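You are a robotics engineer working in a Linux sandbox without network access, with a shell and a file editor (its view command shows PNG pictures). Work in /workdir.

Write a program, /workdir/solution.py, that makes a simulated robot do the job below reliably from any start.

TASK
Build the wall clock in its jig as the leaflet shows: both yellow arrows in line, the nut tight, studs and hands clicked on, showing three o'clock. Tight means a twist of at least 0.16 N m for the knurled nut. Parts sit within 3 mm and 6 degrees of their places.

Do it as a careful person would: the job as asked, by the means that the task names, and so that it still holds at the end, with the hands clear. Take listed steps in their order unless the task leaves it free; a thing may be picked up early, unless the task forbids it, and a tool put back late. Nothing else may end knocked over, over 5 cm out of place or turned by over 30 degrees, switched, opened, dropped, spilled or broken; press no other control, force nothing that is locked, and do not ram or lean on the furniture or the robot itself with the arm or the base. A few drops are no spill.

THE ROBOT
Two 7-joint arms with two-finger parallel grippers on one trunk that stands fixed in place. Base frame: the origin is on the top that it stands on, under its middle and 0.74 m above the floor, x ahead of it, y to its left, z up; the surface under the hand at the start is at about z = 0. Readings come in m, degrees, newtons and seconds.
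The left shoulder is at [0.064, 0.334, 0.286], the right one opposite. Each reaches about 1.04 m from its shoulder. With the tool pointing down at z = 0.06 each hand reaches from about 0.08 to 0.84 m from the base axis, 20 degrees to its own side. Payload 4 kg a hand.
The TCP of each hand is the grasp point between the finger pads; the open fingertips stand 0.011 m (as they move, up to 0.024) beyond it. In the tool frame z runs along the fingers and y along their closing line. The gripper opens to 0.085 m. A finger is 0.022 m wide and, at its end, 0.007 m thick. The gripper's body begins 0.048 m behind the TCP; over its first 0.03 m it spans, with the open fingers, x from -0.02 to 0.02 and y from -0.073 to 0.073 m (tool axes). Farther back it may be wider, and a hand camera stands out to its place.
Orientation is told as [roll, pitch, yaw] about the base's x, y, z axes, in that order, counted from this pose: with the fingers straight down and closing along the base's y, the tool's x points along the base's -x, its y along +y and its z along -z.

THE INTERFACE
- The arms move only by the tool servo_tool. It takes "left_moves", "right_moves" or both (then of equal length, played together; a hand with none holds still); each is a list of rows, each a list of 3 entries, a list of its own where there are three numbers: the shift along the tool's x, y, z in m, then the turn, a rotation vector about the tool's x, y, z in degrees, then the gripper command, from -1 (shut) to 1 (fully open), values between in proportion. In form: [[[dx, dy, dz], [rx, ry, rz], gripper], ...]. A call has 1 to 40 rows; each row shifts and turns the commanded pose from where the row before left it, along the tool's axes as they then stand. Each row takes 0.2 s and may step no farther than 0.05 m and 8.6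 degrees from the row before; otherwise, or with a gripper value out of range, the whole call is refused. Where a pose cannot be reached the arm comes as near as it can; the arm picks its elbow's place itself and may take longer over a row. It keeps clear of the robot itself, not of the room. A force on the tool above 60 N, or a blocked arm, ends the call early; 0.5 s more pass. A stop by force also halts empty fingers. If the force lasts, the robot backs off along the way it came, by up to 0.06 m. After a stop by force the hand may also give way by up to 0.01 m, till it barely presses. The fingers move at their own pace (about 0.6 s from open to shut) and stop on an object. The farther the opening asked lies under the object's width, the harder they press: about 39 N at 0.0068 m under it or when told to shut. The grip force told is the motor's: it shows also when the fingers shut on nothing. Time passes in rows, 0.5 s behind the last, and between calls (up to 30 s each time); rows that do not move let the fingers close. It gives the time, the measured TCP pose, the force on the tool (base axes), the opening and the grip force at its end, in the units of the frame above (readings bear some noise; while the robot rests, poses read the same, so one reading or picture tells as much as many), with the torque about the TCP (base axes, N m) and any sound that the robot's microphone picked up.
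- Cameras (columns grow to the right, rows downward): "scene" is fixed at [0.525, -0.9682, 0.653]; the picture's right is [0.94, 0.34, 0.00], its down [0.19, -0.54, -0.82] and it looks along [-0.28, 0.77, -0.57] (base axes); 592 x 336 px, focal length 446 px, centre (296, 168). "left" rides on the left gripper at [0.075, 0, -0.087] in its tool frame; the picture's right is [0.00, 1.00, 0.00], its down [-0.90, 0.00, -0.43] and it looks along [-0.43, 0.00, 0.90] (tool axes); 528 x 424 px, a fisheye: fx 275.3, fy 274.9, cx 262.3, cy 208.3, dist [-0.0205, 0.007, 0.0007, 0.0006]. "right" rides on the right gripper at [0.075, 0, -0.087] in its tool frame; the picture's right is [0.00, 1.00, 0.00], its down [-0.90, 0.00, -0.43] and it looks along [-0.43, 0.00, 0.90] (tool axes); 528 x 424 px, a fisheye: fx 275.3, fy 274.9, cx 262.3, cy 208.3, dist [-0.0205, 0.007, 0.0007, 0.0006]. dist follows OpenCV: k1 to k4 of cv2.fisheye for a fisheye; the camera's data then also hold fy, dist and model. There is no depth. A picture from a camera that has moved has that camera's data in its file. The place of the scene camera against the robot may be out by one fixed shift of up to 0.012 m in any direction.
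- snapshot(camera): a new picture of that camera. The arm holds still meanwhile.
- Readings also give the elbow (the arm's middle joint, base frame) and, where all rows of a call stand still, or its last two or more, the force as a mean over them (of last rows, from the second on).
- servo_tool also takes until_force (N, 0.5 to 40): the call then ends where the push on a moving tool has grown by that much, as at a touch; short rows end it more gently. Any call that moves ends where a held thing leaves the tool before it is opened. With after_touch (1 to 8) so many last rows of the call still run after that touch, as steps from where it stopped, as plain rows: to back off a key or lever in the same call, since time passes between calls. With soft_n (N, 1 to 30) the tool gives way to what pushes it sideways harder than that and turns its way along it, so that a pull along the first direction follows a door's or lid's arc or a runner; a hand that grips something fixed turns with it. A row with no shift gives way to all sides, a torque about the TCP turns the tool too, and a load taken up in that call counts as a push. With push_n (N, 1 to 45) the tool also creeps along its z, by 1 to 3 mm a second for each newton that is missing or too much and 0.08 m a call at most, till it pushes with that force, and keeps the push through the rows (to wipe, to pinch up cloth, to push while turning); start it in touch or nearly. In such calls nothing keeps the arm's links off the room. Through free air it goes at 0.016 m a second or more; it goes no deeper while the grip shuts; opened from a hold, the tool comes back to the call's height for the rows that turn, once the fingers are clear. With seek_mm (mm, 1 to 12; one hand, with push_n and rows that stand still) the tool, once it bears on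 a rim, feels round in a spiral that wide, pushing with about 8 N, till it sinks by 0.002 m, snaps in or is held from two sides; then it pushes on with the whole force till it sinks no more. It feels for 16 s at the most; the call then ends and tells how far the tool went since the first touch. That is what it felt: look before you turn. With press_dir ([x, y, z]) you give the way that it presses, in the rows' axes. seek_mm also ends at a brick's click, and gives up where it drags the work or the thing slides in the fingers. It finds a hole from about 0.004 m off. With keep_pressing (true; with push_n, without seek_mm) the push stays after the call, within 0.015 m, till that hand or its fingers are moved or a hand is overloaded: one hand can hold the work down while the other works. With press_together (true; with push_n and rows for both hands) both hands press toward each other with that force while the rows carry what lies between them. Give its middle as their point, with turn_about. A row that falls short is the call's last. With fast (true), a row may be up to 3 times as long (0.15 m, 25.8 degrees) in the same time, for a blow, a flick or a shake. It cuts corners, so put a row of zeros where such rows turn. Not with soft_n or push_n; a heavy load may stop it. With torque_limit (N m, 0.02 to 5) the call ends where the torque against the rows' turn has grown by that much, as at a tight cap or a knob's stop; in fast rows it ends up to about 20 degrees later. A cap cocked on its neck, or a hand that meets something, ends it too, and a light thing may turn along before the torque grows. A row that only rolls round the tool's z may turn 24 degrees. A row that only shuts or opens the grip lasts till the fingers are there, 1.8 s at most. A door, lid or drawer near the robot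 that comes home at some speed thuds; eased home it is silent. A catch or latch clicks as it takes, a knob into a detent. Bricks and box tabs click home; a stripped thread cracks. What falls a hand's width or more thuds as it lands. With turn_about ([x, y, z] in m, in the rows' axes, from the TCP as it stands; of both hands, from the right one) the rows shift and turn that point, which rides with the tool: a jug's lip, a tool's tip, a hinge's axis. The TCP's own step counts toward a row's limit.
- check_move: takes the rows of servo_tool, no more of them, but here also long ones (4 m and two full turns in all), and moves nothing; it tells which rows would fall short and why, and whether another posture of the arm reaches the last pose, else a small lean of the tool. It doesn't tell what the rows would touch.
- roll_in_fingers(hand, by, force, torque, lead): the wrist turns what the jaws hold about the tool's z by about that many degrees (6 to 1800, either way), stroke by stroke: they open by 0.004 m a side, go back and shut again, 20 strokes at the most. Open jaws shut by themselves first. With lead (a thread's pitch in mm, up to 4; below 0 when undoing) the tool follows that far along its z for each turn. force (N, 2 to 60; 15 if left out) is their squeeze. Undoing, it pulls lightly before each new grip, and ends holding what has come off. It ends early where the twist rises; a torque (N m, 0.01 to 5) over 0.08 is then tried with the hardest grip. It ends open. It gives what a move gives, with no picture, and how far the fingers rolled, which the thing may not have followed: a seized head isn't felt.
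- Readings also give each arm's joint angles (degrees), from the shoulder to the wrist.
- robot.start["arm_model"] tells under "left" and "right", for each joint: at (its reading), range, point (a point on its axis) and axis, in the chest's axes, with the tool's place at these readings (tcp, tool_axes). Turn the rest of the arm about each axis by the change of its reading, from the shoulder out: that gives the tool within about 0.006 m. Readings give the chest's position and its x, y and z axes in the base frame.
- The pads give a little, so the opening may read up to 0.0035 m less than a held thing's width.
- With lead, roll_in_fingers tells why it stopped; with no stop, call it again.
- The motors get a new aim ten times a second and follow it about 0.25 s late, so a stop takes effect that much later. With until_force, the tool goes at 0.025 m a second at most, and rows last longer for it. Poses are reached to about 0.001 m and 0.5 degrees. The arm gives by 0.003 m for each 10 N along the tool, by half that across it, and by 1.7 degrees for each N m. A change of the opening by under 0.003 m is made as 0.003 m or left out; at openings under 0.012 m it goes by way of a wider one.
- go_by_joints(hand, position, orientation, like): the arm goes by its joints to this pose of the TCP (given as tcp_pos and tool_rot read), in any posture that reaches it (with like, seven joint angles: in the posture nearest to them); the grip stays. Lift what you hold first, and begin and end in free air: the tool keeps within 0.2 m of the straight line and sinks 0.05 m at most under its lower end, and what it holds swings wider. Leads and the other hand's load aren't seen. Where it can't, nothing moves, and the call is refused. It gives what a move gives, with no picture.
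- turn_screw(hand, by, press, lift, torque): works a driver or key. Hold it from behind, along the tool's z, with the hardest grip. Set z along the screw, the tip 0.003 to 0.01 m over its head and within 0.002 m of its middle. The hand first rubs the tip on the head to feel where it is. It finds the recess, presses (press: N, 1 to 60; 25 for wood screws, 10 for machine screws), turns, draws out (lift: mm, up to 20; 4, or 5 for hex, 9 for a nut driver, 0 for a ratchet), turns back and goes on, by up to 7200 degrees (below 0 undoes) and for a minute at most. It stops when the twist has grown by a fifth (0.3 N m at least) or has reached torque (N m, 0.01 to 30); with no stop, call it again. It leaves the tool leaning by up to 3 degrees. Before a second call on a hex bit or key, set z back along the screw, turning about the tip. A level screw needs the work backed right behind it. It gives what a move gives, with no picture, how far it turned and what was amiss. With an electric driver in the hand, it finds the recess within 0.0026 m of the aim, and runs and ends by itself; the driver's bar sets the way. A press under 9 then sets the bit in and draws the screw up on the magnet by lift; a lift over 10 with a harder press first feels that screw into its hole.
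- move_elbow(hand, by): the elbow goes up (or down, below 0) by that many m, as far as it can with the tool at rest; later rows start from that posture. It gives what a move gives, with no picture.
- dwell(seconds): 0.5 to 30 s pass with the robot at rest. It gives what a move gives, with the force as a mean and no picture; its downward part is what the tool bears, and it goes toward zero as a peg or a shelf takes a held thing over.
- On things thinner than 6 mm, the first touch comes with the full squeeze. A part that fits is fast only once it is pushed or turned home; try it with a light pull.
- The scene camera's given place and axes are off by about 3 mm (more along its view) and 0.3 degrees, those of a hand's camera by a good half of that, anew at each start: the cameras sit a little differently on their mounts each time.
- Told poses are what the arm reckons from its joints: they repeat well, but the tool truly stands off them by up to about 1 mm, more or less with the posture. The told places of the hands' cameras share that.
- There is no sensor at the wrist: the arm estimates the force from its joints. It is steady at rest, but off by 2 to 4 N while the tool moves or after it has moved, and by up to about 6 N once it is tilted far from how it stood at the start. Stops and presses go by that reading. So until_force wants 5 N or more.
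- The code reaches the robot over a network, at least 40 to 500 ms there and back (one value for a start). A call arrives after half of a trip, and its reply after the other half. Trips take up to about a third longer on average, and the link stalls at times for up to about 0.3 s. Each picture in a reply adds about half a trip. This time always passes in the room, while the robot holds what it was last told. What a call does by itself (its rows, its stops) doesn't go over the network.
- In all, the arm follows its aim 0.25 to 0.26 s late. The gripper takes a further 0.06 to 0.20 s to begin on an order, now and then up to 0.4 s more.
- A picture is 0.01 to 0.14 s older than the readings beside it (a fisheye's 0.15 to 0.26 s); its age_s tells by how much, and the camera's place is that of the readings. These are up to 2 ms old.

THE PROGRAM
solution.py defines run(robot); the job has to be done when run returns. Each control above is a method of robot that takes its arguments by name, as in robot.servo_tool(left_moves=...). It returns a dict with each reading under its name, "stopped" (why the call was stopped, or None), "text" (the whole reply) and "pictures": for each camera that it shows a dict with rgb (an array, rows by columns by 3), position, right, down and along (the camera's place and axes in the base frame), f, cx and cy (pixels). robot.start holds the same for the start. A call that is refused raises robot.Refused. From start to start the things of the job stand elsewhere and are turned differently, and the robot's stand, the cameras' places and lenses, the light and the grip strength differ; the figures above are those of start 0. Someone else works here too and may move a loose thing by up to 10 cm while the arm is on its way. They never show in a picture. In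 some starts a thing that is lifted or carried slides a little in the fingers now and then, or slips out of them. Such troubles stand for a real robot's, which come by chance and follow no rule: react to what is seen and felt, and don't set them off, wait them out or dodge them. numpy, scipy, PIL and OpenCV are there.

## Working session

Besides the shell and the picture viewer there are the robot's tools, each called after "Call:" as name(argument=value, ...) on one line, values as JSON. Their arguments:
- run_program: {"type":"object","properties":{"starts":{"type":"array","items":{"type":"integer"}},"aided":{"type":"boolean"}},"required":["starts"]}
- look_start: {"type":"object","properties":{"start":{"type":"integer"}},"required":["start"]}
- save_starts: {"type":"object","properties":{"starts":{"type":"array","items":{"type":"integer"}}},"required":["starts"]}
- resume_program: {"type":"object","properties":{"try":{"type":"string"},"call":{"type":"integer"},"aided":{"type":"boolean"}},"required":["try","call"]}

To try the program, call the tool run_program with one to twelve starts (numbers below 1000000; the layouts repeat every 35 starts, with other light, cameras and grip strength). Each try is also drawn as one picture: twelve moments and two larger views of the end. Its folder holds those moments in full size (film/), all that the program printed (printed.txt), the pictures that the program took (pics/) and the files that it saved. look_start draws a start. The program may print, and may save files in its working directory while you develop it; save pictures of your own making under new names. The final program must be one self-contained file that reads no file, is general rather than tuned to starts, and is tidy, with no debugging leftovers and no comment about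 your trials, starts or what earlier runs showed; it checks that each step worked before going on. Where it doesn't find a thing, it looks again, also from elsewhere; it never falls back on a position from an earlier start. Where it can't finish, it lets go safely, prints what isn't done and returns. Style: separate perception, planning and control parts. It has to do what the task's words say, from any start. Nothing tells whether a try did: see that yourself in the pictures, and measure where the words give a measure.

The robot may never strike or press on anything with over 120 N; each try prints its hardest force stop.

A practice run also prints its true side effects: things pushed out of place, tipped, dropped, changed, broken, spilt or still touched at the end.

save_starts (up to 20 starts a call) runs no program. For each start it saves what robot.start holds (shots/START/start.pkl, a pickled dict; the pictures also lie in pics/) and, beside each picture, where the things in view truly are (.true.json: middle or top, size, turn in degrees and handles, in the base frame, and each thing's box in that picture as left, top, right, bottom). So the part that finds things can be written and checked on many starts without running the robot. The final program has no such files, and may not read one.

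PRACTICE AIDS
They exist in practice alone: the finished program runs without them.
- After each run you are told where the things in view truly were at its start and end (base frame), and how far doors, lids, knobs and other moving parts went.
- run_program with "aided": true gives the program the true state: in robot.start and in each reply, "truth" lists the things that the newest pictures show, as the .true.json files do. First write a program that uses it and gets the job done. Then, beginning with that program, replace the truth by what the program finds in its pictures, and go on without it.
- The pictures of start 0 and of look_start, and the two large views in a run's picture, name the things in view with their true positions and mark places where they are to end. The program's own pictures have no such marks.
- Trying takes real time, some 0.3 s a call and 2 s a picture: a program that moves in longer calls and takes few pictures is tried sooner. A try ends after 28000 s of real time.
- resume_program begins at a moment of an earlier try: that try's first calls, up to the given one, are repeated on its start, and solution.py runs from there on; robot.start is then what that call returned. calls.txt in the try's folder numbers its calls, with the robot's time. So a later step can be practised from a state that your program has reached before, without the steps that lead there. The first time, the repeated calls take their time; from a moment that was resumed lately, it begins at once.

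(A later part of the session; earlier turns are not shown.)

```bash
cd /workdir && cat src/85_handling.py
```

```text
# ======================================================================================
# Control: handling parts
# ======================================================================================

def heard_snap(reply):
    return "snap" in reply["text"] or "click" in reply["text"]


class Handler:
    """Takes a part with one hand, and sets it down or puts it into the clock."""

    PUSH, OVERTRAVEL = 18.0, 0.018
    PECKS = [(0.0, 0.0), (1.0, 0.0), (-1.0, 0.0), (0.0, 1.0), (0.0, -1.0), (2.0, 0.0), (-2.0, 0.0)]
    PRESS_OPENINGS = {RUBBER_KIND: 0.014, STEEL_KIND: 0.014, NUT_KIND: 0.014, HOUR_KIND: 0.008, MINUTE_KIND: 0.008}
    NUT_TWIST, NUT_PITCH = 0.25, 1.0
    HAND_TOLERANCE = 2.2

    def __init__(self, crew):
        self.crew, self.scene, self.rig = crew, crew.scene, crew.rig
        self.planner = GraspPlanner(crew)
        self.spins = itertools.cycle((0.0, 0.0, 100.0))

    def carry_out(self, transfer):
        """Takes a part and brings it to its goal. A grasp that fails isn't liked again."""
        self.planner.failed.append(transfer.part.pose @ transfer.grasp.tool)
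        self._pick(transfer)
        if isinstance(transfer.goal, Seat):
            self._put_in(transfer.arm, transfer.goal)
        else:
            self._set_down(transfer.arm, [transfer.goal])
        self.planner.failed.pop()

    def shove(self, part):
        """Moves a part that no hand can take a little way aside; tells whether there was a way to do so."""
        plan = self.planner.stroke(part)
        if plan is None:
            return False
        arm, posture, (start, way, opening, press) = plan
        self.planner.failed.append(start)
        arm.set_grip(opening)
        self.crew.go(arm, posture, [start, start.shifted(way)])
        part.measured = False
        arm.feel(start.raised(-3 * press), step=2 * MM)
        if arm.pose.p[2] - start.p[2] < 2.5 * MM:
            arm.move([arm.aim.raised(-press), arm.aim.raised(-press).shifted(way)], 2 * MM, until_force=10.0)
        clear = arm.aim.raised(3 * press).shifted(-unit(way) * 1.5 * MM)
        arm.glide(clear, clear.raised(STAND_OFF))
        return True

    def _pick(self, transfer):
        arm, part, grasp = transfer.arm, transfer.part, transfer.grasp
        arm.set_grip(grasp.opening)
        self.crew.go(arm, transfer.posture, [part.pose @ grasp.tool, (part.pose @ grasp.tool).raised(LIFT)])
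        if not self.scene.confirm(part, self.crew.look(arm)):
            raise Setback(f"the {part.kind.name} isn't where it was")
        tool = part.pose @ grasp.tool
        part.measured = False
        pads = part.pose.apply(grasp.pad_corners())
        grounded = (pads[:, 2] - self.scene.ground(pads)).min() < 1.5 * MM
        arm.glide(backed(tool, STAND_OFF))
        arm.feel(tool.raised(1.5 * MM * grounded), 8.0)
        if (tool.p - arm.pose.p) @ tool.axis > (2.5 + 1.5 * grounded) * MM:
            arm.glide(backed(tool, STAND_OFF))
            raise Setback(f"something is in the way at the {part.kind.name}")
        if grounded:
            arm.feel(tool.raised(-3.5 * MM), step=MM)
        arm.set_grip(grasp.grip.clench)
        if not arm.holds(grasp.grip):
            self._let_go(arm, grasp)
            raise Setback(f"the fingers missed the {part.kind.name}")
        arm.load = Load(part.kind, grasp, arm.pose.inverse() @ part.pose)
        self.scene.loose.remove(part)
        arm.glide(arm.aim.raised(LIFT))

    def _let_go(self, arm, grasp):
        """Opens the fingers and draws the hand back."""
        arm.set_grip(grasp.opening)
        arm.load = None
        arm.glide(backed(arm.aim, 0.02), backed(arm.aim, 0.02).raised(0.025))

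    def _landings(self, arm, goal):
        """A few ways to a goal with the load; of rests, first those from which it can be taken further."""
        def useful(tool):
            return goal.tilt == TOPPLING or self.planner.can_go_on(Part(arm.load.kind, tool @ arm.load.pose))

        query = self.crew.planner(arm), goal, arm.load.grasp, arm.joints
        preferred = self.planner.landings(*query, useful) if isinstance(goal, Rest) else []
        return itertools.islice(itertools.chain(preferred, self.planner.landings(*query)), 8)

    def _bring(self, arm, goals):
        """Takes the load to above the first goal that can be reached; gives the tool's pose at that goal."""
        for _, posture, tool in (landing for goal in goals for landing in self._landings(arm, goal)):
            try:
                self.crew.go(arm, posture, [tool])
            except NoWay:
                continue
            if not arm.is_laden:
                raise Setback(f"the {arm.load.kind.name} slipped out of the fingers")
            return tool
        raise Setback(f"the {arm.load.kind.name} can't be put down as it is held")

    def _set_down(self, arm, rests):
        tool, load = self._bring(arm, rests), arm.load
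        arm.glide(tool.raised(0.009))
        arm.feel(tool.raised(-0.005), 5.0, MM)
        self.scene.loose.append(Part(load.kind, arm.pose @ load.pose, measured=False))
        self.scene.last_stops.append(self.scene.loose[-1].middle)
        self._let_go(arm, load.grasp)

    def _take_aim(self, arm, seat):
        """The tool's pose that puts the load on its seat, by a picture of both."""
        load, view = arm.load, self.crew.look(arm)
        fit = measure_load(view, load)
        if fit.score > 0.8 * load.kind.least_score:
            load.place(fit.pose)
        held = arm.pose @ load.pose
        if self.scene.built and not self.scene.refit_clock(view, [(load.kind.shape, held)]):
            raise Setback("the clock doesn't show in its jig")
        if not (arm.holds(load.grasp.grip) and seat.suits(load.grasp)):
            raise Setback(f"the {load.kind.name} has slid in the fingers")
        place = find_hole(view, seat.pose, [(load.kind.shape, held)]) if load.kind in STUD_KINDS else seat.pose.p
        target = Pose(place, shortest_turn(held.axis, Z) @ held.R) if load.kind.spins else seat.pose
        return target @ load.pose.inverse()

    def _put_in(self, arm, seat):
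        """Puts the load on its seat and notes it as built in."""
        self._bring(arm, [seat])
        drive = self._click_in if seat.clicks else self._lower
        for _ in range(3):
            tool = self._take_aim(arm, seat)
            arm.glide(tool.raised(seat.hover), tool.raised(seat.clearance))
            outcome = drive(arm, seat, tool)
            if outcome is not None:
                break
            arm.glide(tool.raised(seat.hover))
        else:
            raise Setback(f"the {seat.name} doesn't go onto its seat")
        grasp, arm.load = arm.load.grasp, None
        part = Part(seat.kind, arm.pose @ grasp.tool.inverse(), measured=False)
        self.scene.loose.append(part)
        if seat.kind is NUT_KIND and outcome:
            self._tighten(arm, seat, part)
        else:
            self._let_go(arm, grasp)
            self._check(arm, seat, part, outcome)

    def _lower(self, arm, seat, tool):
        """Lowers the load, trying beside a spot that blocks it. Tells whether it went on smoothly; None if not at all."""
        goal = tool.raised(seat.drop(arm.load.grasp) if seat.kind in WASHER_KINDS else -4 * MM)
        for peck in self.PECKS:
            aside = arm.pose.R @ np.r_[peck, 0.0] * [MM, MM, 0.0]
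            if any(peck):
                arm.glide(arm.aim.raised(0.002), tool.shifted(aside).raised(arm.aim.p[2] + 0.002 - tool.p[2]))
            touched = arm.feel(goal.shifted(aside), step=(1 if seat.kind is NUT_KIND else 2) * MM)
            held = arm.holds(arm.load.grasp.grip)
            height = arm.pose.p[2] - tool.p[2]
            if not held or not touched or height < seat.catch:
                return held and height < seat.catch
        return None

    def _click_in(self, arm, seat, tool):
        """Pushes the load home. Tells whether it clicked; None if it didn't find its way in."""
        arm.feel(tool.raised(-self.OVERTRAVEL), self.PUSH, 2 * MM)
        for _ in range(2):
            if heard_snap(self.rig.readings) or not arm.is_laden:
                break
            arm.glide(arm.pose.raised(0.003))
            arm.seek(self.PUSH, 4 if seat.kind in STUD_KINDS else 3)
        clicked = heard_snap(self.rig.readings)
        return clicked if clicked or arm.pose.p[2] - tool.p[2] < seat.catch else None

    def _build_in(self, part, pose):
        self.scene.loose.remove(part)
        self.scene.built.append(Part(part.kind, pose))

    def _sightings(self, arm, seat, part):
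        """Fits for a part on its seat: from where the arm stands, then from other sides."""
        view = self.crew.look(arm)
        if self.scene.built:
            self.scene.refit_clock(view, [part.body])
        yield self.scene.find_on_seat(seat.kind, seat.pose, [view])
        for spin in (0.0, 120.0):
            views = self.crew.look_at(seat.pose.p, Finder.FROM_NEAR, 0.1, spin=spin)
            for some in (views, views[:1], views[1:]):
                yield self.scene.find_on_seat(seat.kind, seat.pose, some)

    def _check(self, arm, seat, part, felt_right):
        """Notes a part as built in if touch or sight bear that out; presses it home if it stands proud."""
        if felt_right and seat.kind is not MOVEMENT_KIND:
            return self._build_in(part, seat.pose)
        fit = next((fit for fit in self._sightings(arm, seat, part) if fit.score > seat.kind.least_score), None)
        if fit is None:
            raise Setback(f"the {seat.name} doesn't show on its seat")
        if seat.kind is MOVEMENT_KIND:
            self._build_in(part, Pose.level([*fit.pose.p[:2], seat.pose.p[2]], fit.pose.yaw))
        else:
            part.pose = fit.pose
            self.finish(seat, part)

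    def _hover_over(self, place, opening, arms=None, yaw=None):
        """Takes a hand to above a place on the clock, fingers down, with its x along a yaw if given; gives the arm."""
        def moves(arm):
            for side in arm.pose.yaw + np.array([0, 45, -45, 90, -90, 135, -135, 180]) if yaw is None else (yaw, yaw + 180):
                tool = Pose(place + Z * fingertip(opening), tool_down(side))
                yield [tool.raised(0.04), tool.raised(0.015)]

        arm, posture, move = self.crew.easiest(moves, arms, clearance=0.0)
        arm.set_grip(opening)
        self.crew.go(arm, posture, move[1:])
        self.scene.refit_clock(self.crew.look(arm))
        return arm

    def finish(self, seat, part):
        """Brings home a part that already stands on its seat."""
        part.measured = seat.on_shaft
        if seat.kind is NUT_KIND:
            arm = self._hover_over(part.pose.p, 0.035, [self.crew.right])
            self._straddle_nut(arm)
            return self._tighten(arm, seat, part)
        if seat.kind in STUD_KINDS and any(self._straighten(seat, seat.pose.yaw + spin) for spin in (0, 90)):
            return self._build_in(part, seat.pose)
        arm = self._hover_over(part.pose.p + Z * seat.kind.shape.high[2], self.PRESS_OPENINGS.get(seat.kind, 0.0))
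        self._press(arm, seat, part)

    def _grip_on_seat(self, seat, height, yaw):
        """Grips a part that stands on its seat, with the fingertips so high above that; gives the arm."""
        width = GRIPS[seat.kind][0].width
        arm = self._hover_over(seat.pose.p + Z * height, width + 0.01, yaw=yaw)
        tool = Pose(seat.pose.p + Z * (height + fingertip(width)), tool_down(arm.pose.yaw))
        arm.glide(tool.raised(0.03), tool.raised(0.012))
        arm.feel(tool)
        arm.set_grip(0.0)
        return arm

    def _draw_back(self, arm):
        arm.set_grip(arm.opening + 0.01)
        arm.glide(arm.aim.raised(0.04))

    def _straighten(self, seat, yaw):
        """Grips a stud in its hole, which sets it straight between the pads, and pushes it; tells whether it clicked."""
        arm = self._grip_on_seat(seat, 7 * MM, yaw)
        if arm.holds(GRIPS[seat.kind][0]):
            arm.feel(arm.aim.raised(-self.OVERTRAVEL), self.PUSH, 2 * MM)
        clicked = heard_snap(self.rig.readings)
        self._draw_back(arm)
        return clicked

    def set_hand(self, seat):
        """Looks where a hand on the shaft points and turns it by its hub if need be; tells whether it is right."""
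        hand = next(part for part in self.scene.built if part.kind is seat.kind)
        views = self.crew.look_at(seat.pose.apply(X * 0.015), Finder.FROM_NEAR, spin=next(self.spins))
        self.scene.refit_clock(views[0])
        fit = self.scene.find_hand(seat.kind, seat.pose, views)
        if fit.score < 0.7 * seat.kind.least_score:
            raise Setback(f"the {seat.name} doesn't show on the shaft")
        hand.pose, error = Pose.level(seat.pose.p, fit.pose.yaw), wrap(fit.pose.yaw - seat.pose.yaw)
        if abs(error) < self.HAND_TOLERANCE:
            return True
        arm = self._grip_on_seat(seat, 2.5 * MM, hand.pose.yaw)
        if arm.holds(GRIPS[seat.kind][0]):
            arm.move([arm.aim.turned(turn(Z, -error), arm.aim.p)], 0.01)
        self._draw_back(arm)
        return False

    def _press(self, arm, seat, part):
        """Sets the fingertips on a part from above, and notes it as built in if it is then down on its seat."""
        top = seat.kind.shape.high[2] + fingertip(self.PRESS_OPENINGS.get(seat.kind, 0.0))
        home = Pose(seat.pose.p + Z * top, tool_down(arm.pose.yaw))
        arm.glide(home.raised(0.03), home.raised(max(0.0, part.pose.p[2] - seat.pose.p[2]) + 0.008))
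        arm.feel(home.raised(-self.OVERTRAVEL), self.PUSH if seat.clicks else Arm.TOUCH, 1.5 * MM)
        proud = arm.pose.p[2] - home.p[2]
        arm.glide(home.raised(0.04))
        if abs(proud) > 2.5 * MM:
            part.measured = seat.on_shaft and proud > 0
            raise Setback(f"the {seat.name} isn't felt down on its seat")
        self._build_in(part, seat.pose)

    def _straddle_nut(self, arm):
        """Sets the open fingers on either side of the nut, just above the disc."""
        tip = self.scene.base.pose.p + Z * (DISC_THICKNESS + 1.8) * MM
        tool = Pose(tip + Z * fingertip(GRIPS[NUT_KIND][0].width), tool_down(arm.pose.yaw))
        arm.glide(tool.raised(max(0.0, arm.pose.p[2] - tool.p[2])), tool)

    def _tighten(self, arm, seat, part):
        """Runs the nut down its thread until the twist rises, and feels whether it is down."""
        part.pose, part.measured = seat.pose.raised(0.006), True
        for _ in range(10):
            if arm.roll(360, self.NUT_TWIST, self.NUT_PITCH):
                break
            self.scene.refit_clock(self.crew.look(arm), [part.body])
            self._straddle_nut(arm)
        else:
            part.measured = False
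            raise Setback("the nut doesn't get tight")
        arm.glide(arm.pose.raised(0.03))
        arm.set_grip(self.PRESS_OPENINGS[NUT_KIND])
        self.scene.refit_clock(self.crew.look(arm), [part.body])
        self._press(arm, seat, part)

    def recover(self):
        """Gets the hands clear after a setback, and sets down what they still hold."""
        for arm in self.crew.arms():
            if arm.pose.p[2] < 0.15 and arm.feel(arm.aim.raised(0.03), 15.0, 0.01) and arm.is_laden:
                arm.set_grip(min(FULL_OPENING, arm.opening + 0.004))
                arm.move([arm.aim.raised(0.04)], 0.02)
            if arm.load is None:
                continue
            part = Part(arm.load.kind, arm.pose @ arm.load.pose, measured=False)
            if not arm.is_laden:
                arm.set_grip(0.0)
            if arm.is_laden:
                rests = [*ways_to_rest(self.scene, part), Rest(self.scene, part, arm.load.grasp.slant)]
                self._set_down(arm, [rest for rest in rests if rest.lean(arm.load.grasp.tool.R) is not None])
            else:
                part.pose = part.pose.raised(self.scene.ground(part.pose.p[None])[0] + 0.005 - part.pose.p[2])
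                self.scene.loose.append(part)
                arm.load = None


class DiscCarrier:
    """Carries the disc between both hands, for it is wider than the fingers open."""

    def __init__(self, crew):
        self.crew, self.scene, self.rig = crew, crew.scene, crew.rig
        self.straddle = None

    def _play(self, paths, **options):
        """Moves both tools along their paths of poses, in step."""
        moves = {f"{arm.hand}_moves": [arm.rows(a, b, 1)[0] for a, b in zip(path, path[1:])]
                 for arm, path in zip(self.straddle.arms, paths)}
        stopped = self.rig.call("servo_tool", **moves, **options)["stopped"]
        for arm, path in zip(self.straddle.arms, paths):
            arm.note_aim(arm.aim @ path[0].inverse() @ path[-1])
        return stopped

    def _reach(self, disc, gap, rows, **options):
        """Sets the hands at a gap from the rim."""
        return self._play([[arm.aim.toward(tool, share) for share in np.linspace(0, 1, rows + 1)]
                           for arm, tool in zip(self.straddle.arms, self.straddle.tools(disc, gap))], **options)

    def _shift(self, start, goal, step, **options):
        """Moves the held disc from one pose to another; gives where it should now be."""
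        leader = self.straddle.arms[0]
        distance, angle = start.gap(goal)
        way = [start.toward(goal, share) for share in np.linspace(0, 1, min(39, int(max(distance / step, angle / 3))) + 2)]
        holds = [start.inverse() @ arm.pose for arm in self.straddle.arms]
        if self._play([[pose @ hold for pose in way] for hold in holds], **options) and not options:
            raise Setback("the disc met something on its way")
        return leader.pose @ holds[0].inverse()

    def _see(self, guess):
        """The disc's pose in the leader's picture, near a guess."""
        view = self.crew.look(self.straddle.arms[0])
        fit = fit_outline(DISC, guess, [view], (3, 3, 3), (2, 2, 2), reaches=(8, 6, 4, 3, 2, 1.5, 1.5))
        if fit.score < DISC_KIND.least_score or fit.pose.tilt > 6:
            raise Setback("the disc isn't where it should be")
        return fit.pose

    def _approach(self, disc):
        paths = zip(self.straddle.tools(disc.pose, Straddle.BESIDE), self.straddle.tools(disc.pose, Straddle.TIGHT))
        for arm, posture, onward in zip(self.straddle.arms, self.straddle.postures, paths):
            arm.set_grip(Straddle.OPENING)
            self.crew.go(arm, posture, onward, alone=arm is self.straddle.arms[0])
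        disc.pose = self._see(disc.pose)

    def _let_go(self):
        """Parts the hands, raises them and parks one."""
        arms = self.straddle.arms
        outward = unit((arms[0].pose.p - arms[1].pose.p) * [1.0, 1.0, 0.0])
        for out, up, rows in ((0.013, 0.0, 6), (0.0, 0.06, 3), (0.02, 0.0, 1)):
            self._play([[arm.pose.shifted((sense * out * outward + up * Z) * share) for share in np.linspace(0, 1, rows + 1)]
                        for arm, sense in zip(arms, (1, -1))])

    def carry(self, disc, seat):
        """Takes the disc over the shaft and down onto the jig's pegs; notes it as built in if it sits right."""
        self.straddle, goal = plan_straddle(self.crew, disc, seat.pose)
        if self.straddle is None:
            raise Setback("the two hands can't get at the disc")
        leader = self.straddle.arms[0]
        self.scene.refit_clock(self.crew.look_at(goal.p + Z * 0.012, Finder.FROM_NEAR, arms=[leader])[0], [disc.body])
        goal = Pose(seat.pose.p, goal.R)
        disc.measured = False
        try:
            self._approach(disc)
            self._reach(disc.pose.raised(0.022), Straddle.BESIDE, 3)
            if self._reach(disc.pose, Straddle.BESIDE, 8, until_force=8.0):
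                raise Setback("something is in the way beside the disc")
            self._reach(disc.pose, Straddle.TIGHT, 10)
            disc.pose = self._see(disc.pose)
            high = goal.raised(Straddle.CARRY - goal.p[2])
            for stop, step in ((disc.pose.raised(high.p[2] - disc.pose.p[2]), 0.008), (high, 0.012),
                               (goal.raised(0.022), 0.006)):
                disc.pose = self._shift(disc.pose, stop, step)
                disc.pose = self._see(disc.pose)
            disc.pose = self._shift(disc.pose, goal.raised(-0.004), 0.002, until_force=6.0)
        finally:
            if apart(leader.pose.p, self.straddle.arms[1].pose.p) < 2 * (Straddle.TOUCH + 0.015):
                self._let_go()
        disc.pose = self._see(disc.pose)
        if abs(disc.pose.p[2] - seat.pose.p[2]) > 2 * MM or disc.pose.gap(seat.pose)[1] > 3.0:
            raise Setback("the disc doesn't sit right yet")
        self.scene.loose.remove(disc)
        self.scene.built.append(Part(DISC_KIND, Pose.level([*disc.pose.p[:2], DISC_LEVEL * MM], disc.pose.yaw)))
```

```bash
cd /workdir && cat src/70_control.py src/80_crew.py src/82_search.py src/90_job.py
```

```text
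# ======================================================================================
# Control
# ======================================================================================

class Setback(Exception):
    """A step didn't work out and may be tried again; weight is how many tries that counts for."""

    weight = 1


class NotFound(Setback):
    """A part wasn't seen in a search of the whole bench."""

    weight = 6


class NoWay(Setback):
    """No free route was found; nothing has moved."""


class Refusal(Setback):
    """The robot refused a call; nothing has moved."""


class Rig:
    """The link to the robot, with its newest readings."""

    def __init__(self, robot):
        self.robot, self.readings = robot, dict(robot.start)

    def call(self, control, **arguments):
        try:
            reply = getattr(self.robot, control)(**arguments)
        except self.robot.Refused as refusal:
            raise Refusal(f"{control} was refused: {refusal}") from None
        self.readings.update(reply)
        return reply


class Arm:
    """One arm with its gripper and camera. Its aim is the commanded pose, to which rows are added."""

    MAX_ROWS = 40
    TOUCH = 6.0

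    def __init__(self, rig, hand):
        self.rig, self.hand = rig, hand
        self.chain = Chain(rig.readings, hand)
        self.grip = FULL_OPENING
        self.load = None
        picture = View(rig.readings["pictures"][hand])
        self.mount = self.pose.inverse() @ picture.camera
        self.aim = self.pose

    def _reading(self, name):
        return np.array(self.rig.readings[f"{self.hand}_{name}"], float)

    @property
    def pose(self):
        angles = Rotation.from_euler("xyz", self._reading("tool_rot"), degrees=True)
        return Pose(self._reading("tcp_pos"), angles.as_matrix() @ DOWN)

    @property
    def joints(self):
        return self._reading("joint angles")

    @property
    def opening(self):
        return float(self._reading("width"))

    @property
    def is_laden(self):
        return self._reading("gripper_force") > 3.0 and self.opening > 1 * MM

    def holds(self, grip):
        """Whether the fingers press on something as wide as they should in a grip."""
        return self.is_laden and -grip.play - 2.2 * MM < self.opening - grip.width < 2.2 * MM

    def look(self):
        """A picture, taken once the arm has come to rest."""
        self.rig.call("dwell", seconds=0.5)
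        picture = self.rig.call("snapshot", camera=self.hand)["pictures"][self.hand]
        return View(picture, self.pose @ self.mount, self.pose, self.opening)

    def still(self, count=1):
        return [[[0.0] * 3, [0.0] * 3, float(np.clip(2 * self.grip / FULL_OPENING - 1, -1, 1))]] * count

    def rows(self, start, goal, count):
        """Rows for a straight move in so many equal steps."""
        swing = turn_vector(start.R.T @ goal.R) / count
        return [[(start.toward(goal, i / count).R.T @ (goal.p - start.p) / count).tolist(), swing.tolist(),
                 self.still()[0][2]] for i in range(count)]

    def note_aim(self, aim=None):
        """Notes the commanded pose after a move, drawn toward the measured one; that stands in if it's unknown."""
        known = aim is not None and aim.gap(self.pose)[0] < 2.5 * MM and aim.gap(self.pose)[1] < 1.5
        self.aim = aim.toward(self.pose, 0.25) if known else self.pose

    def play(self, rows, **options):
        """Sends rows; tells why the arm was stopped, if it was."""
        for first in range(0, len(rows), self.MAX_ROWS):
            moves = {f"{self.hand}_moves": rows[first:first + self.MAX_ROWS]}
            stopped = self.rig.call("servo_tool", **moves, **options)["stopped"]
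            if stopped:
                return stopped
        return None

    def move(self, goals, step, **options):
        """Moves straight through poses; tells why the arm was stopped, if it was."""
        rows, start, here = [], self.aim, self.aim
        for goal in goals:
            distance, angle = here.gap(goal)
            if distance > 0.05 * MM or angle > 0.05:
                rows += self.still(1 if rows else 0) + self.rows(here, goal, int(max(distance / step, angle / 8.0)) + 1)
                start, here = here, goal
        stopped = self.play(rows, **options)
        way = here.p - start.p
        self.note_aim(start.toward(here, (self.pose.p - start.p) @ way / (way @ way + 1e-12)) if stopped else here)
        if options and not stopped:
            self.aim = here
        return stopped

    def glide(self, *goals, step=0.035):
        """Moves straight through free air."""
        stopped = self.move(goals, step)
        if stopped:
            raise Setback(f"the {self.hand} arm didn't get through: {stopped}")
        if self.pose.gap(goals[-1])[0] > 5 * MM:
            self.chain.shun((self.chain.follow(self.joints, goals[-1:]) or [self.joints])[-1], self.joints)
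            raise Setback(f"the {self.hand} arm fell short")

    def feel(self, goal, force=TOUCH, step=0.003):
        """Moves slowly toward a goal; tells whether the tool met something on the way."""
        return self.move([goal], step, until_force=force) is not None

    def seek(self, force, radius):
        """Pushes down and feels round for a hole."""
        self.play(self.still(2), push_n=force, seek_mm=radius, press_dir=(self.pose.R.T @ -Z).tolist())
        self.note_aim()

    def roll(self, angle, torque, lead):
        """Turns what is between the fingers; tells whether the twist rose to the torque."""
        reply = self.rig.call("roll_in_fingers", hand=self.hand, by=angle, force=15, torque=torque, lead=lead)
        self.grip = self.opening
        self.note_aim()
        return "twist" in (reply["stopped"] or "")

    def swing(self, joints, halvings=2):
        """Goes to a posture by the joints, in shorter legs if the robot refuses a long one."""
        goal = self.chain.forward(joints)[0]
        angles = Rotation.from_matrix(goal.R @ DOWN).as_euler("xyz", degrees=True)
        try:
            stopped = self.rig.call("go_by_joints", hand=self.hand, position=goal.p.tolist(),
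                                    orientation=angles.tolist(), like=joints.tolist())["stopped"]
        except Refusal:
            if not halvings:
                self.chain.shun(joints, self.joints)
                raise
            self.swing((self.joints + joints) / 2, halvings - 1)
            return self.swing(joints, halvings - 1)
        self.note_aim(goal)
        if stopped:
            raise Setback(f"the {self.hand} arm didn't get through: {stopped}")

    def follow(self, legs):
        """Goes along a route of poses and postures."""
        for straight, group in itertools.groupby(legs, lambda leg: isinstance(leg, Pose)):
            if not straight:
                for joints in group:
                    self.swing(joints)
                continue
            goals = list(group)
            if any(self.pose.gap(goal)[0] > 2.5 * MM or self.pose.gap(goal)[1] > 1.5 for goal in goals):
                self.glide(*goals)

    def set_grip(self, opening):
        self.grip = opening
        self.play(self.still())


# ======================================================================================
# Control: two arms in one scene
# ======================================================================================

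class Crew:
    """Both arms: one works while the other is parked."""

    def __init__(self, rig, scene):
        self.rig, self.scene = rig, scene
        self.left, self.right = Arm(rig, "left"), Arm(rig, "right")
        self.active = min((self.left, self.right), key=lambda arm: abs(arm.pose.p[1]))
        self.parked = set()

    def other(self, arm):
        return self.left if arm is self.right else self.right

    def arms(self):
        return [self.active, self.other(self.active)]

    def mover(self, arm, other_joints=None, but=None):
        """An arm among all obstacles, the other arm included."""
        other = self.other(arm)
        other_joints = other.joints if other_joints is None else other_joints
        probes = hand_probes(arm.opening, 0.3)
        if arm.load is not None:
            probes = np.vstack([probes, arm.load.pose.apply(arm.load.kind.shape.vertices())])
        return Mover(arm.chain, self.scene.bodies(but) + other.chain.bodies(other_joints), probes)

    def parking(self, arm):
        """A posture high up that takes an arm out of the other's way."""
        if arm in self.parked or self.scene.jig is None:
            return arm.joints
        mover = Mover(arm.chain, self.scene.room, hand_probes(FULL_OPENING, 10))
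        postures = [arm.chain.tucked(base, arm.joints[6]) for base in (0, 20, 40)]
        return next(filter(mover.fits, postures), postures[-1])

    def planner(self, arm, **options):
        """An arm as it can move once the other is parked."""
        return self.mover(arm, self.parking(self.other(arm)), **options)

    def _travel(self, arm, posture, onward=(), exact=False):
        legs = self.mover(arm).route(arm.joints, posture, onward, exact)
        if legs is None:
            raise NoWay(f"there is no free way for the {arm.hand} arm")
        self.parked.discard(arm)
        arm.follow(legs)

    def park(self, arm):
        if arm not in self.parked and self.scene.jig is not None:
            self._travel(arm, self.parking(arm), exact=True)
            self.parked.add(arm)

    def go(self, arm, posture, onward=(), alone=True):
        """Takes an arm to a posture's pose, ready to go on through further poses."""
        if alone:
            self.park(self.other(arm))
        self.active = arm
        self._travel(arm, posture, onward)

    def toll(self, arm):
        """What it costs to change over to an arm."""
        return 0.0 if arm is self.active else 0.6

    def effort(self, arm, posture):
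        return arm.chain.effort(arm.joints, posture) + self.toll(arm)

    def easiest(self, moves, arms=None, clearance=0.008, enough=5):
        """Of the first moves (lists of poses) that an arm can make: the easiest, as arm, posture and move."""
        options = []
        for arm in arms or self.arms():
            mover = self.planner(arm)
            free = (move for move in moves(arm) if mover.hand_passes(move, clearance))
            posed = ((mover.posture_for(move[0], move[1:]), move) for move in free)
            possible = ((self.effort(arm, posture), arm, posture, move) for posture, move in posed
                        if posture is not None)
            options += itertools.islice(possible, enough)
            if options and min(option[0] for option in options) < 0.9:
                break
        if not options:
            raise Setback("no arm gets there")
        return min(options, key=lambda option: option[0])[1:]

    def look_at(self, target, distances, baseline=0.0, arms=None, spin=0.0):
        """One picture of a place, or two from points a baseline apart."""
        screens = self.scene.screens()

        def in_sight(tool):
            eye = tool.apply(MOUNT.p)
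            return not any(shape.hides(pose.local(eye), pose.local([target + Z * 0.004]))[0]
                           for shape, pose in screens if shape.distance(pose.local(target + Z * 0.004)) > 0)

        def moves(arm):
            for lean, distance, swing in itertools.product((0, 20, -15, 35), distances, (0, 45, -45, 90, -90, 135,
                                                                                         -135, 180)):
                tool = viewpoint(target, distance, tool_down(arm.pose.yaw + spin + swing, lean))
                stops = [tool.shifted(side * tool.R[:, 1] * baseline / 2) for side in ((-1, 1) if baseline else (0,))]
                if all(stop.p[0] > REARMOST and in_sight(stop) for stop in stops):
                    yield sorted(stops, key=lambda stop: np.linalg.norm(stop.p - arm.pose.p))

        arm, posture, stops = self.easiest(moves, arms, clearance=0.012)
        self.go(arm, posture, stops[1:])
        views = [self.look(arm)]
        for stop in stops[1:]:
            arm.glide(stop)
            views.append(self.look(arm))
        return views

    def look(self, arm):
        """A picture from where an arm stands, in which both arms count as screens."""
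        view = arm.look()
        view.screens += [link for each in self.arms() for link in each.chain.bodies(each.joints, 50)[:2]]
        return view

    def calibrate(self, arm):
        """Finds where the camera truly sits on the hand by turning it over the jig."""
        over = Pose(self.scene.jig.p + Z * 0.135, tool_down(heading(self.scene.jig.p - arm.chain.shoulder)))
        mover = self.planner(arm)
        spins = np.array([110.0, 0.0, -110.0]) * (1 if arm.joints[6] > 0 else -1)
        for posture in arm.chain.postures(over):
            postures = [np.r_[posture[:6], spin] for spin in spins]
            if all(map(mover.fits, postures)):
                break
        else:
            raise Setback(f"the {arm.hand} hand doesn't fit over the jig")
        self.park(self.other(arm))
        self.active = arm
        self._travel(arm, postures[0], exact=True)
        views = [arm.look()]
        for posture in postures[1:]:
            arm.swing(posture)
            views.append(arm.look())
        arm.mount, jig = fit_mount(views, JIG, self.scene.jig)
        return jig


# ======================================================================================
# Control: looking about
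# ======================================================================================

class Finder:
    """Takes the cameras to wherever the scene isn't known well enough."""

    OVERVIEWS = [(0.25, 0.0, 0.4), (0.3, 0.2, 0.4), (0.3, -0.2, 0.4), (0.4, 0.0, 0.42)]
    FROM_HIGH, FROM_NEAR = (0.34, 0.30, 0.38), (0.18, 0.21, 0.25)
    BENCH_RADIUS = 0.56
    JIG_NOOKS = [(75, 32), (20, 62), (-35, 62), (-62, 0), (-35, -62), (20, -62), (75, -32)]

    def __init__(self, crew):
        self.crew, self.scene = crew, crew.scene
        self.unseen_fixtures = [(RACK, 0.012, 0.75), (TRAY, 0.008, 0.55)]
        self.inspected, self.in_vain = [], collections.defaultdict(list)

    def find_jig(self):
        """Finds the jig and the leaflet from high up, and calibrates both cameras on the jig."""
        crew, scene = self.crew, self.scene
        for arm in crew.arms():
            if arm.pose.p[2] < 0.34:
                arm.glide(arm.pose.raised(0.36 - arm.pose.p[2]))
        for place in self.OVERVIEWS:
            try:
                arm, posture, _ = crew.easiest(lambda _: [[Pose(place, tool_down(side))] for side in (180, 150, 210)])
                crew.go(arm, posture)
            except Setback:
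                continue
            view = crew.look(arm)
            jig = find_fixture(view, JIG, POCKET_FLOOR * MM, TRUNK)
            leaflet = find_leaflet(view, jig.pose)
            if jig.score > 0.45 and leaflet.score > 0.6:
                scene.furnish(jig.pose, leaflet.pose)
                first, second = (crew.calibrate(arm) for arm in crew.arms())
                scene.furnish(first.toward(second, 0.5), leaflet.pose)
                return True
        raise NotFound("the jig and the leaflet aren't in sight")

    def take_inventory(self):
        """Finds the other fixtures and as many of the parts as show; the rest is searched for when its turn comes."""
        survey = Survey(self.scene, self.scene.jig.p, self.BENCH_RADIUS)
        while (self.unseen_fixtures or self.scene.missing(DISC_KIND)) and self._widen(survey):
            self._note_fixtures(survey.views[-1])
            self._note_disc(survey.views[-1])
        for kind in SMALL_KINDS:
            self._comb(kind, survey)
        for nook in self.JIG_NOOKS:
            if any(map(self.scene.missing, SMALL_KINDS)):
                with contextlib.suppress(Setback):
                    self.inspect(self.scene.jig.apply(np.r_[nook, 12] * MM))
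        return True

    def _widen(self, survey):
        """Adds a picture to a survey; tells whether there was anything left to see."""
        while (aim := survey.next_aim()) is not None:
            try:
                survey.views += self.crew.look_at(aim, self.FROM_HIGH, spin=survey.spin)
                return True
            except Setback:
                continue
        return False

    def _note_fixtures(self, view):
        for entry in list(self.unseen_fixtures):
            shape, level, least_score = entry
            fit = find_fixture(view, shape, level, self.scene.room[1:] + self.scene.supports())
            if fit.score > least_score:
                self.scene.fixtures.append((shape, fit.pose))
                self.unseen_fixtures.remove(entry)

    def _note_disc(self, view):
        if self.scene.missing(DISC_KIND):
            fit = find_disc(view, self.scene.room[1:])
            if fit.score > DISC_KIND.least_score:
                self._inspect_disc(fit.pose)

    def _inspect_disc(self, rough):
        scene = self.scene
        scene.loose = [part for part in scene.loose if part.kind is not DISC_KIND]
        fit = measure_disc(self._close_pictures(rough.p + Z * DISC_THICKNESS * MM, 0.07), rough, scene.room[1:])
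        if fit.score > DISC_KIND.least_score:
            scene.loose.append(Part(DISC_KIND, fit.pose))
            raised = fit.pose.p[2] > 0.03 and apart(fit.pose.p, scene.jig.p) > JIG_SHADOW
            if raised and all(shape is not PEDESTAL for shape, _ in scene.fixtures):
                scene.fixtures.append((PEDESTAL, Pose(fit.pose.p * [1.0, 1.0, 0.0])))

    def _close_pictures(self, place, farther=0.0):
        """Two pictures of a place, from another side if it has been looked at over and over."""
        visits = sum(apart(place, other) < 0.02 for other in self.inspected)
        self.inspected.append(place)
        distances, spin = np.add(self.FROM_NEAR, farther), 100.0 * max(0, visits - 1)
        try:
            return self.crew.look_at(place, distances, 0.12, spin=spin)
        except Setback:
            return self.crew.look_at(place, distances, 0.06, spin=spin)

    def inspect(self, place, hints=()):
        """Brings what is known round a place up to date."""
        self.scene.take_stock(self._close_pictures(place), place, 0.05, hints)

    def _comb(self, kind, survey, spared=0):
        """Inspects a survey's likely spots until no more than so many parts of a kind are missing."""
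        misses = 0
        while self.scene.missing(kind) > spared and misses < 6:
            sighting = survey.best_sighting(kind, self.in_vain[kind])
            if sighting.trust < 0.45 + 0.05 * misses and self._widen(survey):
                continue
            if sighting.trust < 0.17:
                return
            before = self.scene.missing(kind)
            survey.checked[kind].append(sighting.middle)
            with contextlib.suppress(Setback):
                self.inspect(sighting.middle, [sighting])
            if self.scene.missing(kind) >= before:
                misses += 1
                self.in_vain[kind].append(sighting.middle)

    def _search(self, kind, place, spared):
        """Looks for a part round a place, then on the whole bench, then once more from other sides."""
        bench = self.scene.jig.p, self.BENCH_RADIUS
        for area in ((place, 0.2), bench, (*bench, 120.0)):
            survey = Survey(self.scene, *area)
            if kind is DISC_KIND:
                while self.scene.missing(kind) and self._widen(survey):
                    self._note_disc(survey.views[-1])
            else:
                self._comb(kind, survey, spared)

    def refresh(self):
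        """Measures the parts that may have moved, and searches for those that have gone."""
        for part in [part for part in self.scene.loose if not part.measured]:
            if part not in self.scene.loose:
                continue
            before = self.scene.missing(part.kind)
            if part.kind is DISC_KIND:
                self._inspect_disc(part.pose)
            else:
                self.inspect(part.middle, [part])
                self.scene.loose = [other for other in self.scene.loose if other is not part]
            self._search(part.kind, part.middle, before)

    def parts(self, kind):
        """The loose parts of a kind, freshly measured where need be; there is at least one."""
        self.refresh()
        if not self.scene.lying(kind):
            self._search(kind, self.scene.jig.p, self.scene.wanted(kind) - 1)
        if not self.scene.lying(kind):
            raise NotFound(f"no {kind.name} is in sight")
        return self.scene.lying(kind)


# ======================================================================================
# The job
# ======================================================================================

class Job:
    """The leaflet's steps, each one tried until it has been seen or felt to work."""

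    MOST_MOVES = 16

    def __init__(self, robot):
        self.scene = Scene()
        self.crew = Crew(Rig(robot), self.scene)
        self.finder, self.handler = Finder(self.crew), Handler(self.crew)
        self.planner = self.handler.planner
        self.todo = leaflet_steps(self.scene)

    def _persist(self, move, *arguments):
        """Repeats a move until it tells that its step is done, getting clear after each setback."""
        moves, troubled = 0, False
        while moves < self.MOST_MOVES:
            try:
                if troubled:
                    self.handler.recover()
                    troubled = False
                if move(*arguments):
                    return
                moves += 1
            except Setback as setback:
                print(f"Setback: {setback}.")
                moves, troubled = moves + setback.weight, True
        raise Setback("too many tries")

    def _set_aside(self, parts):
        """Moves one of some parts to a freer spot, if possible one that gets nearer to upright by that."""
        errands = [(part, rest) for part in parts for rest in ways_to_rest(self.scene, part)]
        transfer = self.planner.transfer(sorted(errands, key=lambda errand: errand[1].tilt is None))
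        if transfer is None:
            return any(map(self.handler.shove, parts))
        self.handler.carry_out(transfer)
        return True

    def _clear_jig(self):
        """Takes one stray part from where the disc would cover it; tells whether none is left."""
        self.finder.refresh()
        return not self._set_aside([part for part in self.scene.loose if part.kind not in (MOVEMENT_KIND, DISC_KIND)
                                    and apart(part.middle, self.scene.jig.p) < JIG_SHADOW])

    def _install(self, seat):
        """Makes one move toward filling a seat; tells whether it is filled."""
        parts = self.finder.parts(seat.kind)
        if seat.kind is DISC_KIND:
            DiscCarrier(self.crew).carry(parts[0], seat)
            return True
        for part in filter(seat.bears, parts):
            self.handler.finish(seat, part)
            return True
        errands = [(part, seat) for part in parts]
        transfer = seat.kind is NUT_KIND and self.planner.transfer(errands, [self.crew.right])
        transfer = transfer or self.planner.transfer(errands)
        if transfer is not None:
            self.handler.carry_out(transfer)
            return True
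        neighbours = [part for part in self.scene.loose
                      if part.kind is not DISC_KIND and 0 < apart(part.middle, parts[0].middle) < 0.07]
        if not any(map(self._set_aside, (neighbours, parts) if seat.kind is STEEL_KIND else (parts, neighbours))):
            parts[0].measured = False
            raise Setback(f"no hand gets at the {seat.kind.name}")
        return False

    def prepare(self):
        self._persist(self.finder.find_jig)
        self._persist(self.finder.take_inventory)
        with contextlib.suppress(Setback):
            self._persist(self._clear_jig)

    def build(self):
        while self.todo:
            self._persist(self._install, self.todo[0])
            if self.todo[0].kind in HAND_KINDS:
                self._persist(self.handler.set_hand, self.todo[0])
            self.todo.pop(0)

    def withdraw(self):
        """Sets down what the hands hold and takes them clear of the work."""
        for step in (self.handler.recover, *(functools.partial(self.crew.park, arm) for arm in self.crew.arms())):
            try:
                step()
            except Setback as setback:
                print(f"Setback: {setback}.")


def run(robot):
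    job = Job(robot)
    try:
        job.prepare()
        job.build()
    except Setback as setback:
        print(f"Giving up: {setback}.")
    job.withdraw()
    print("Not done: " + ", ".join(seat.name for seat in job.todo) if job.todo else "The clock is built.")
```

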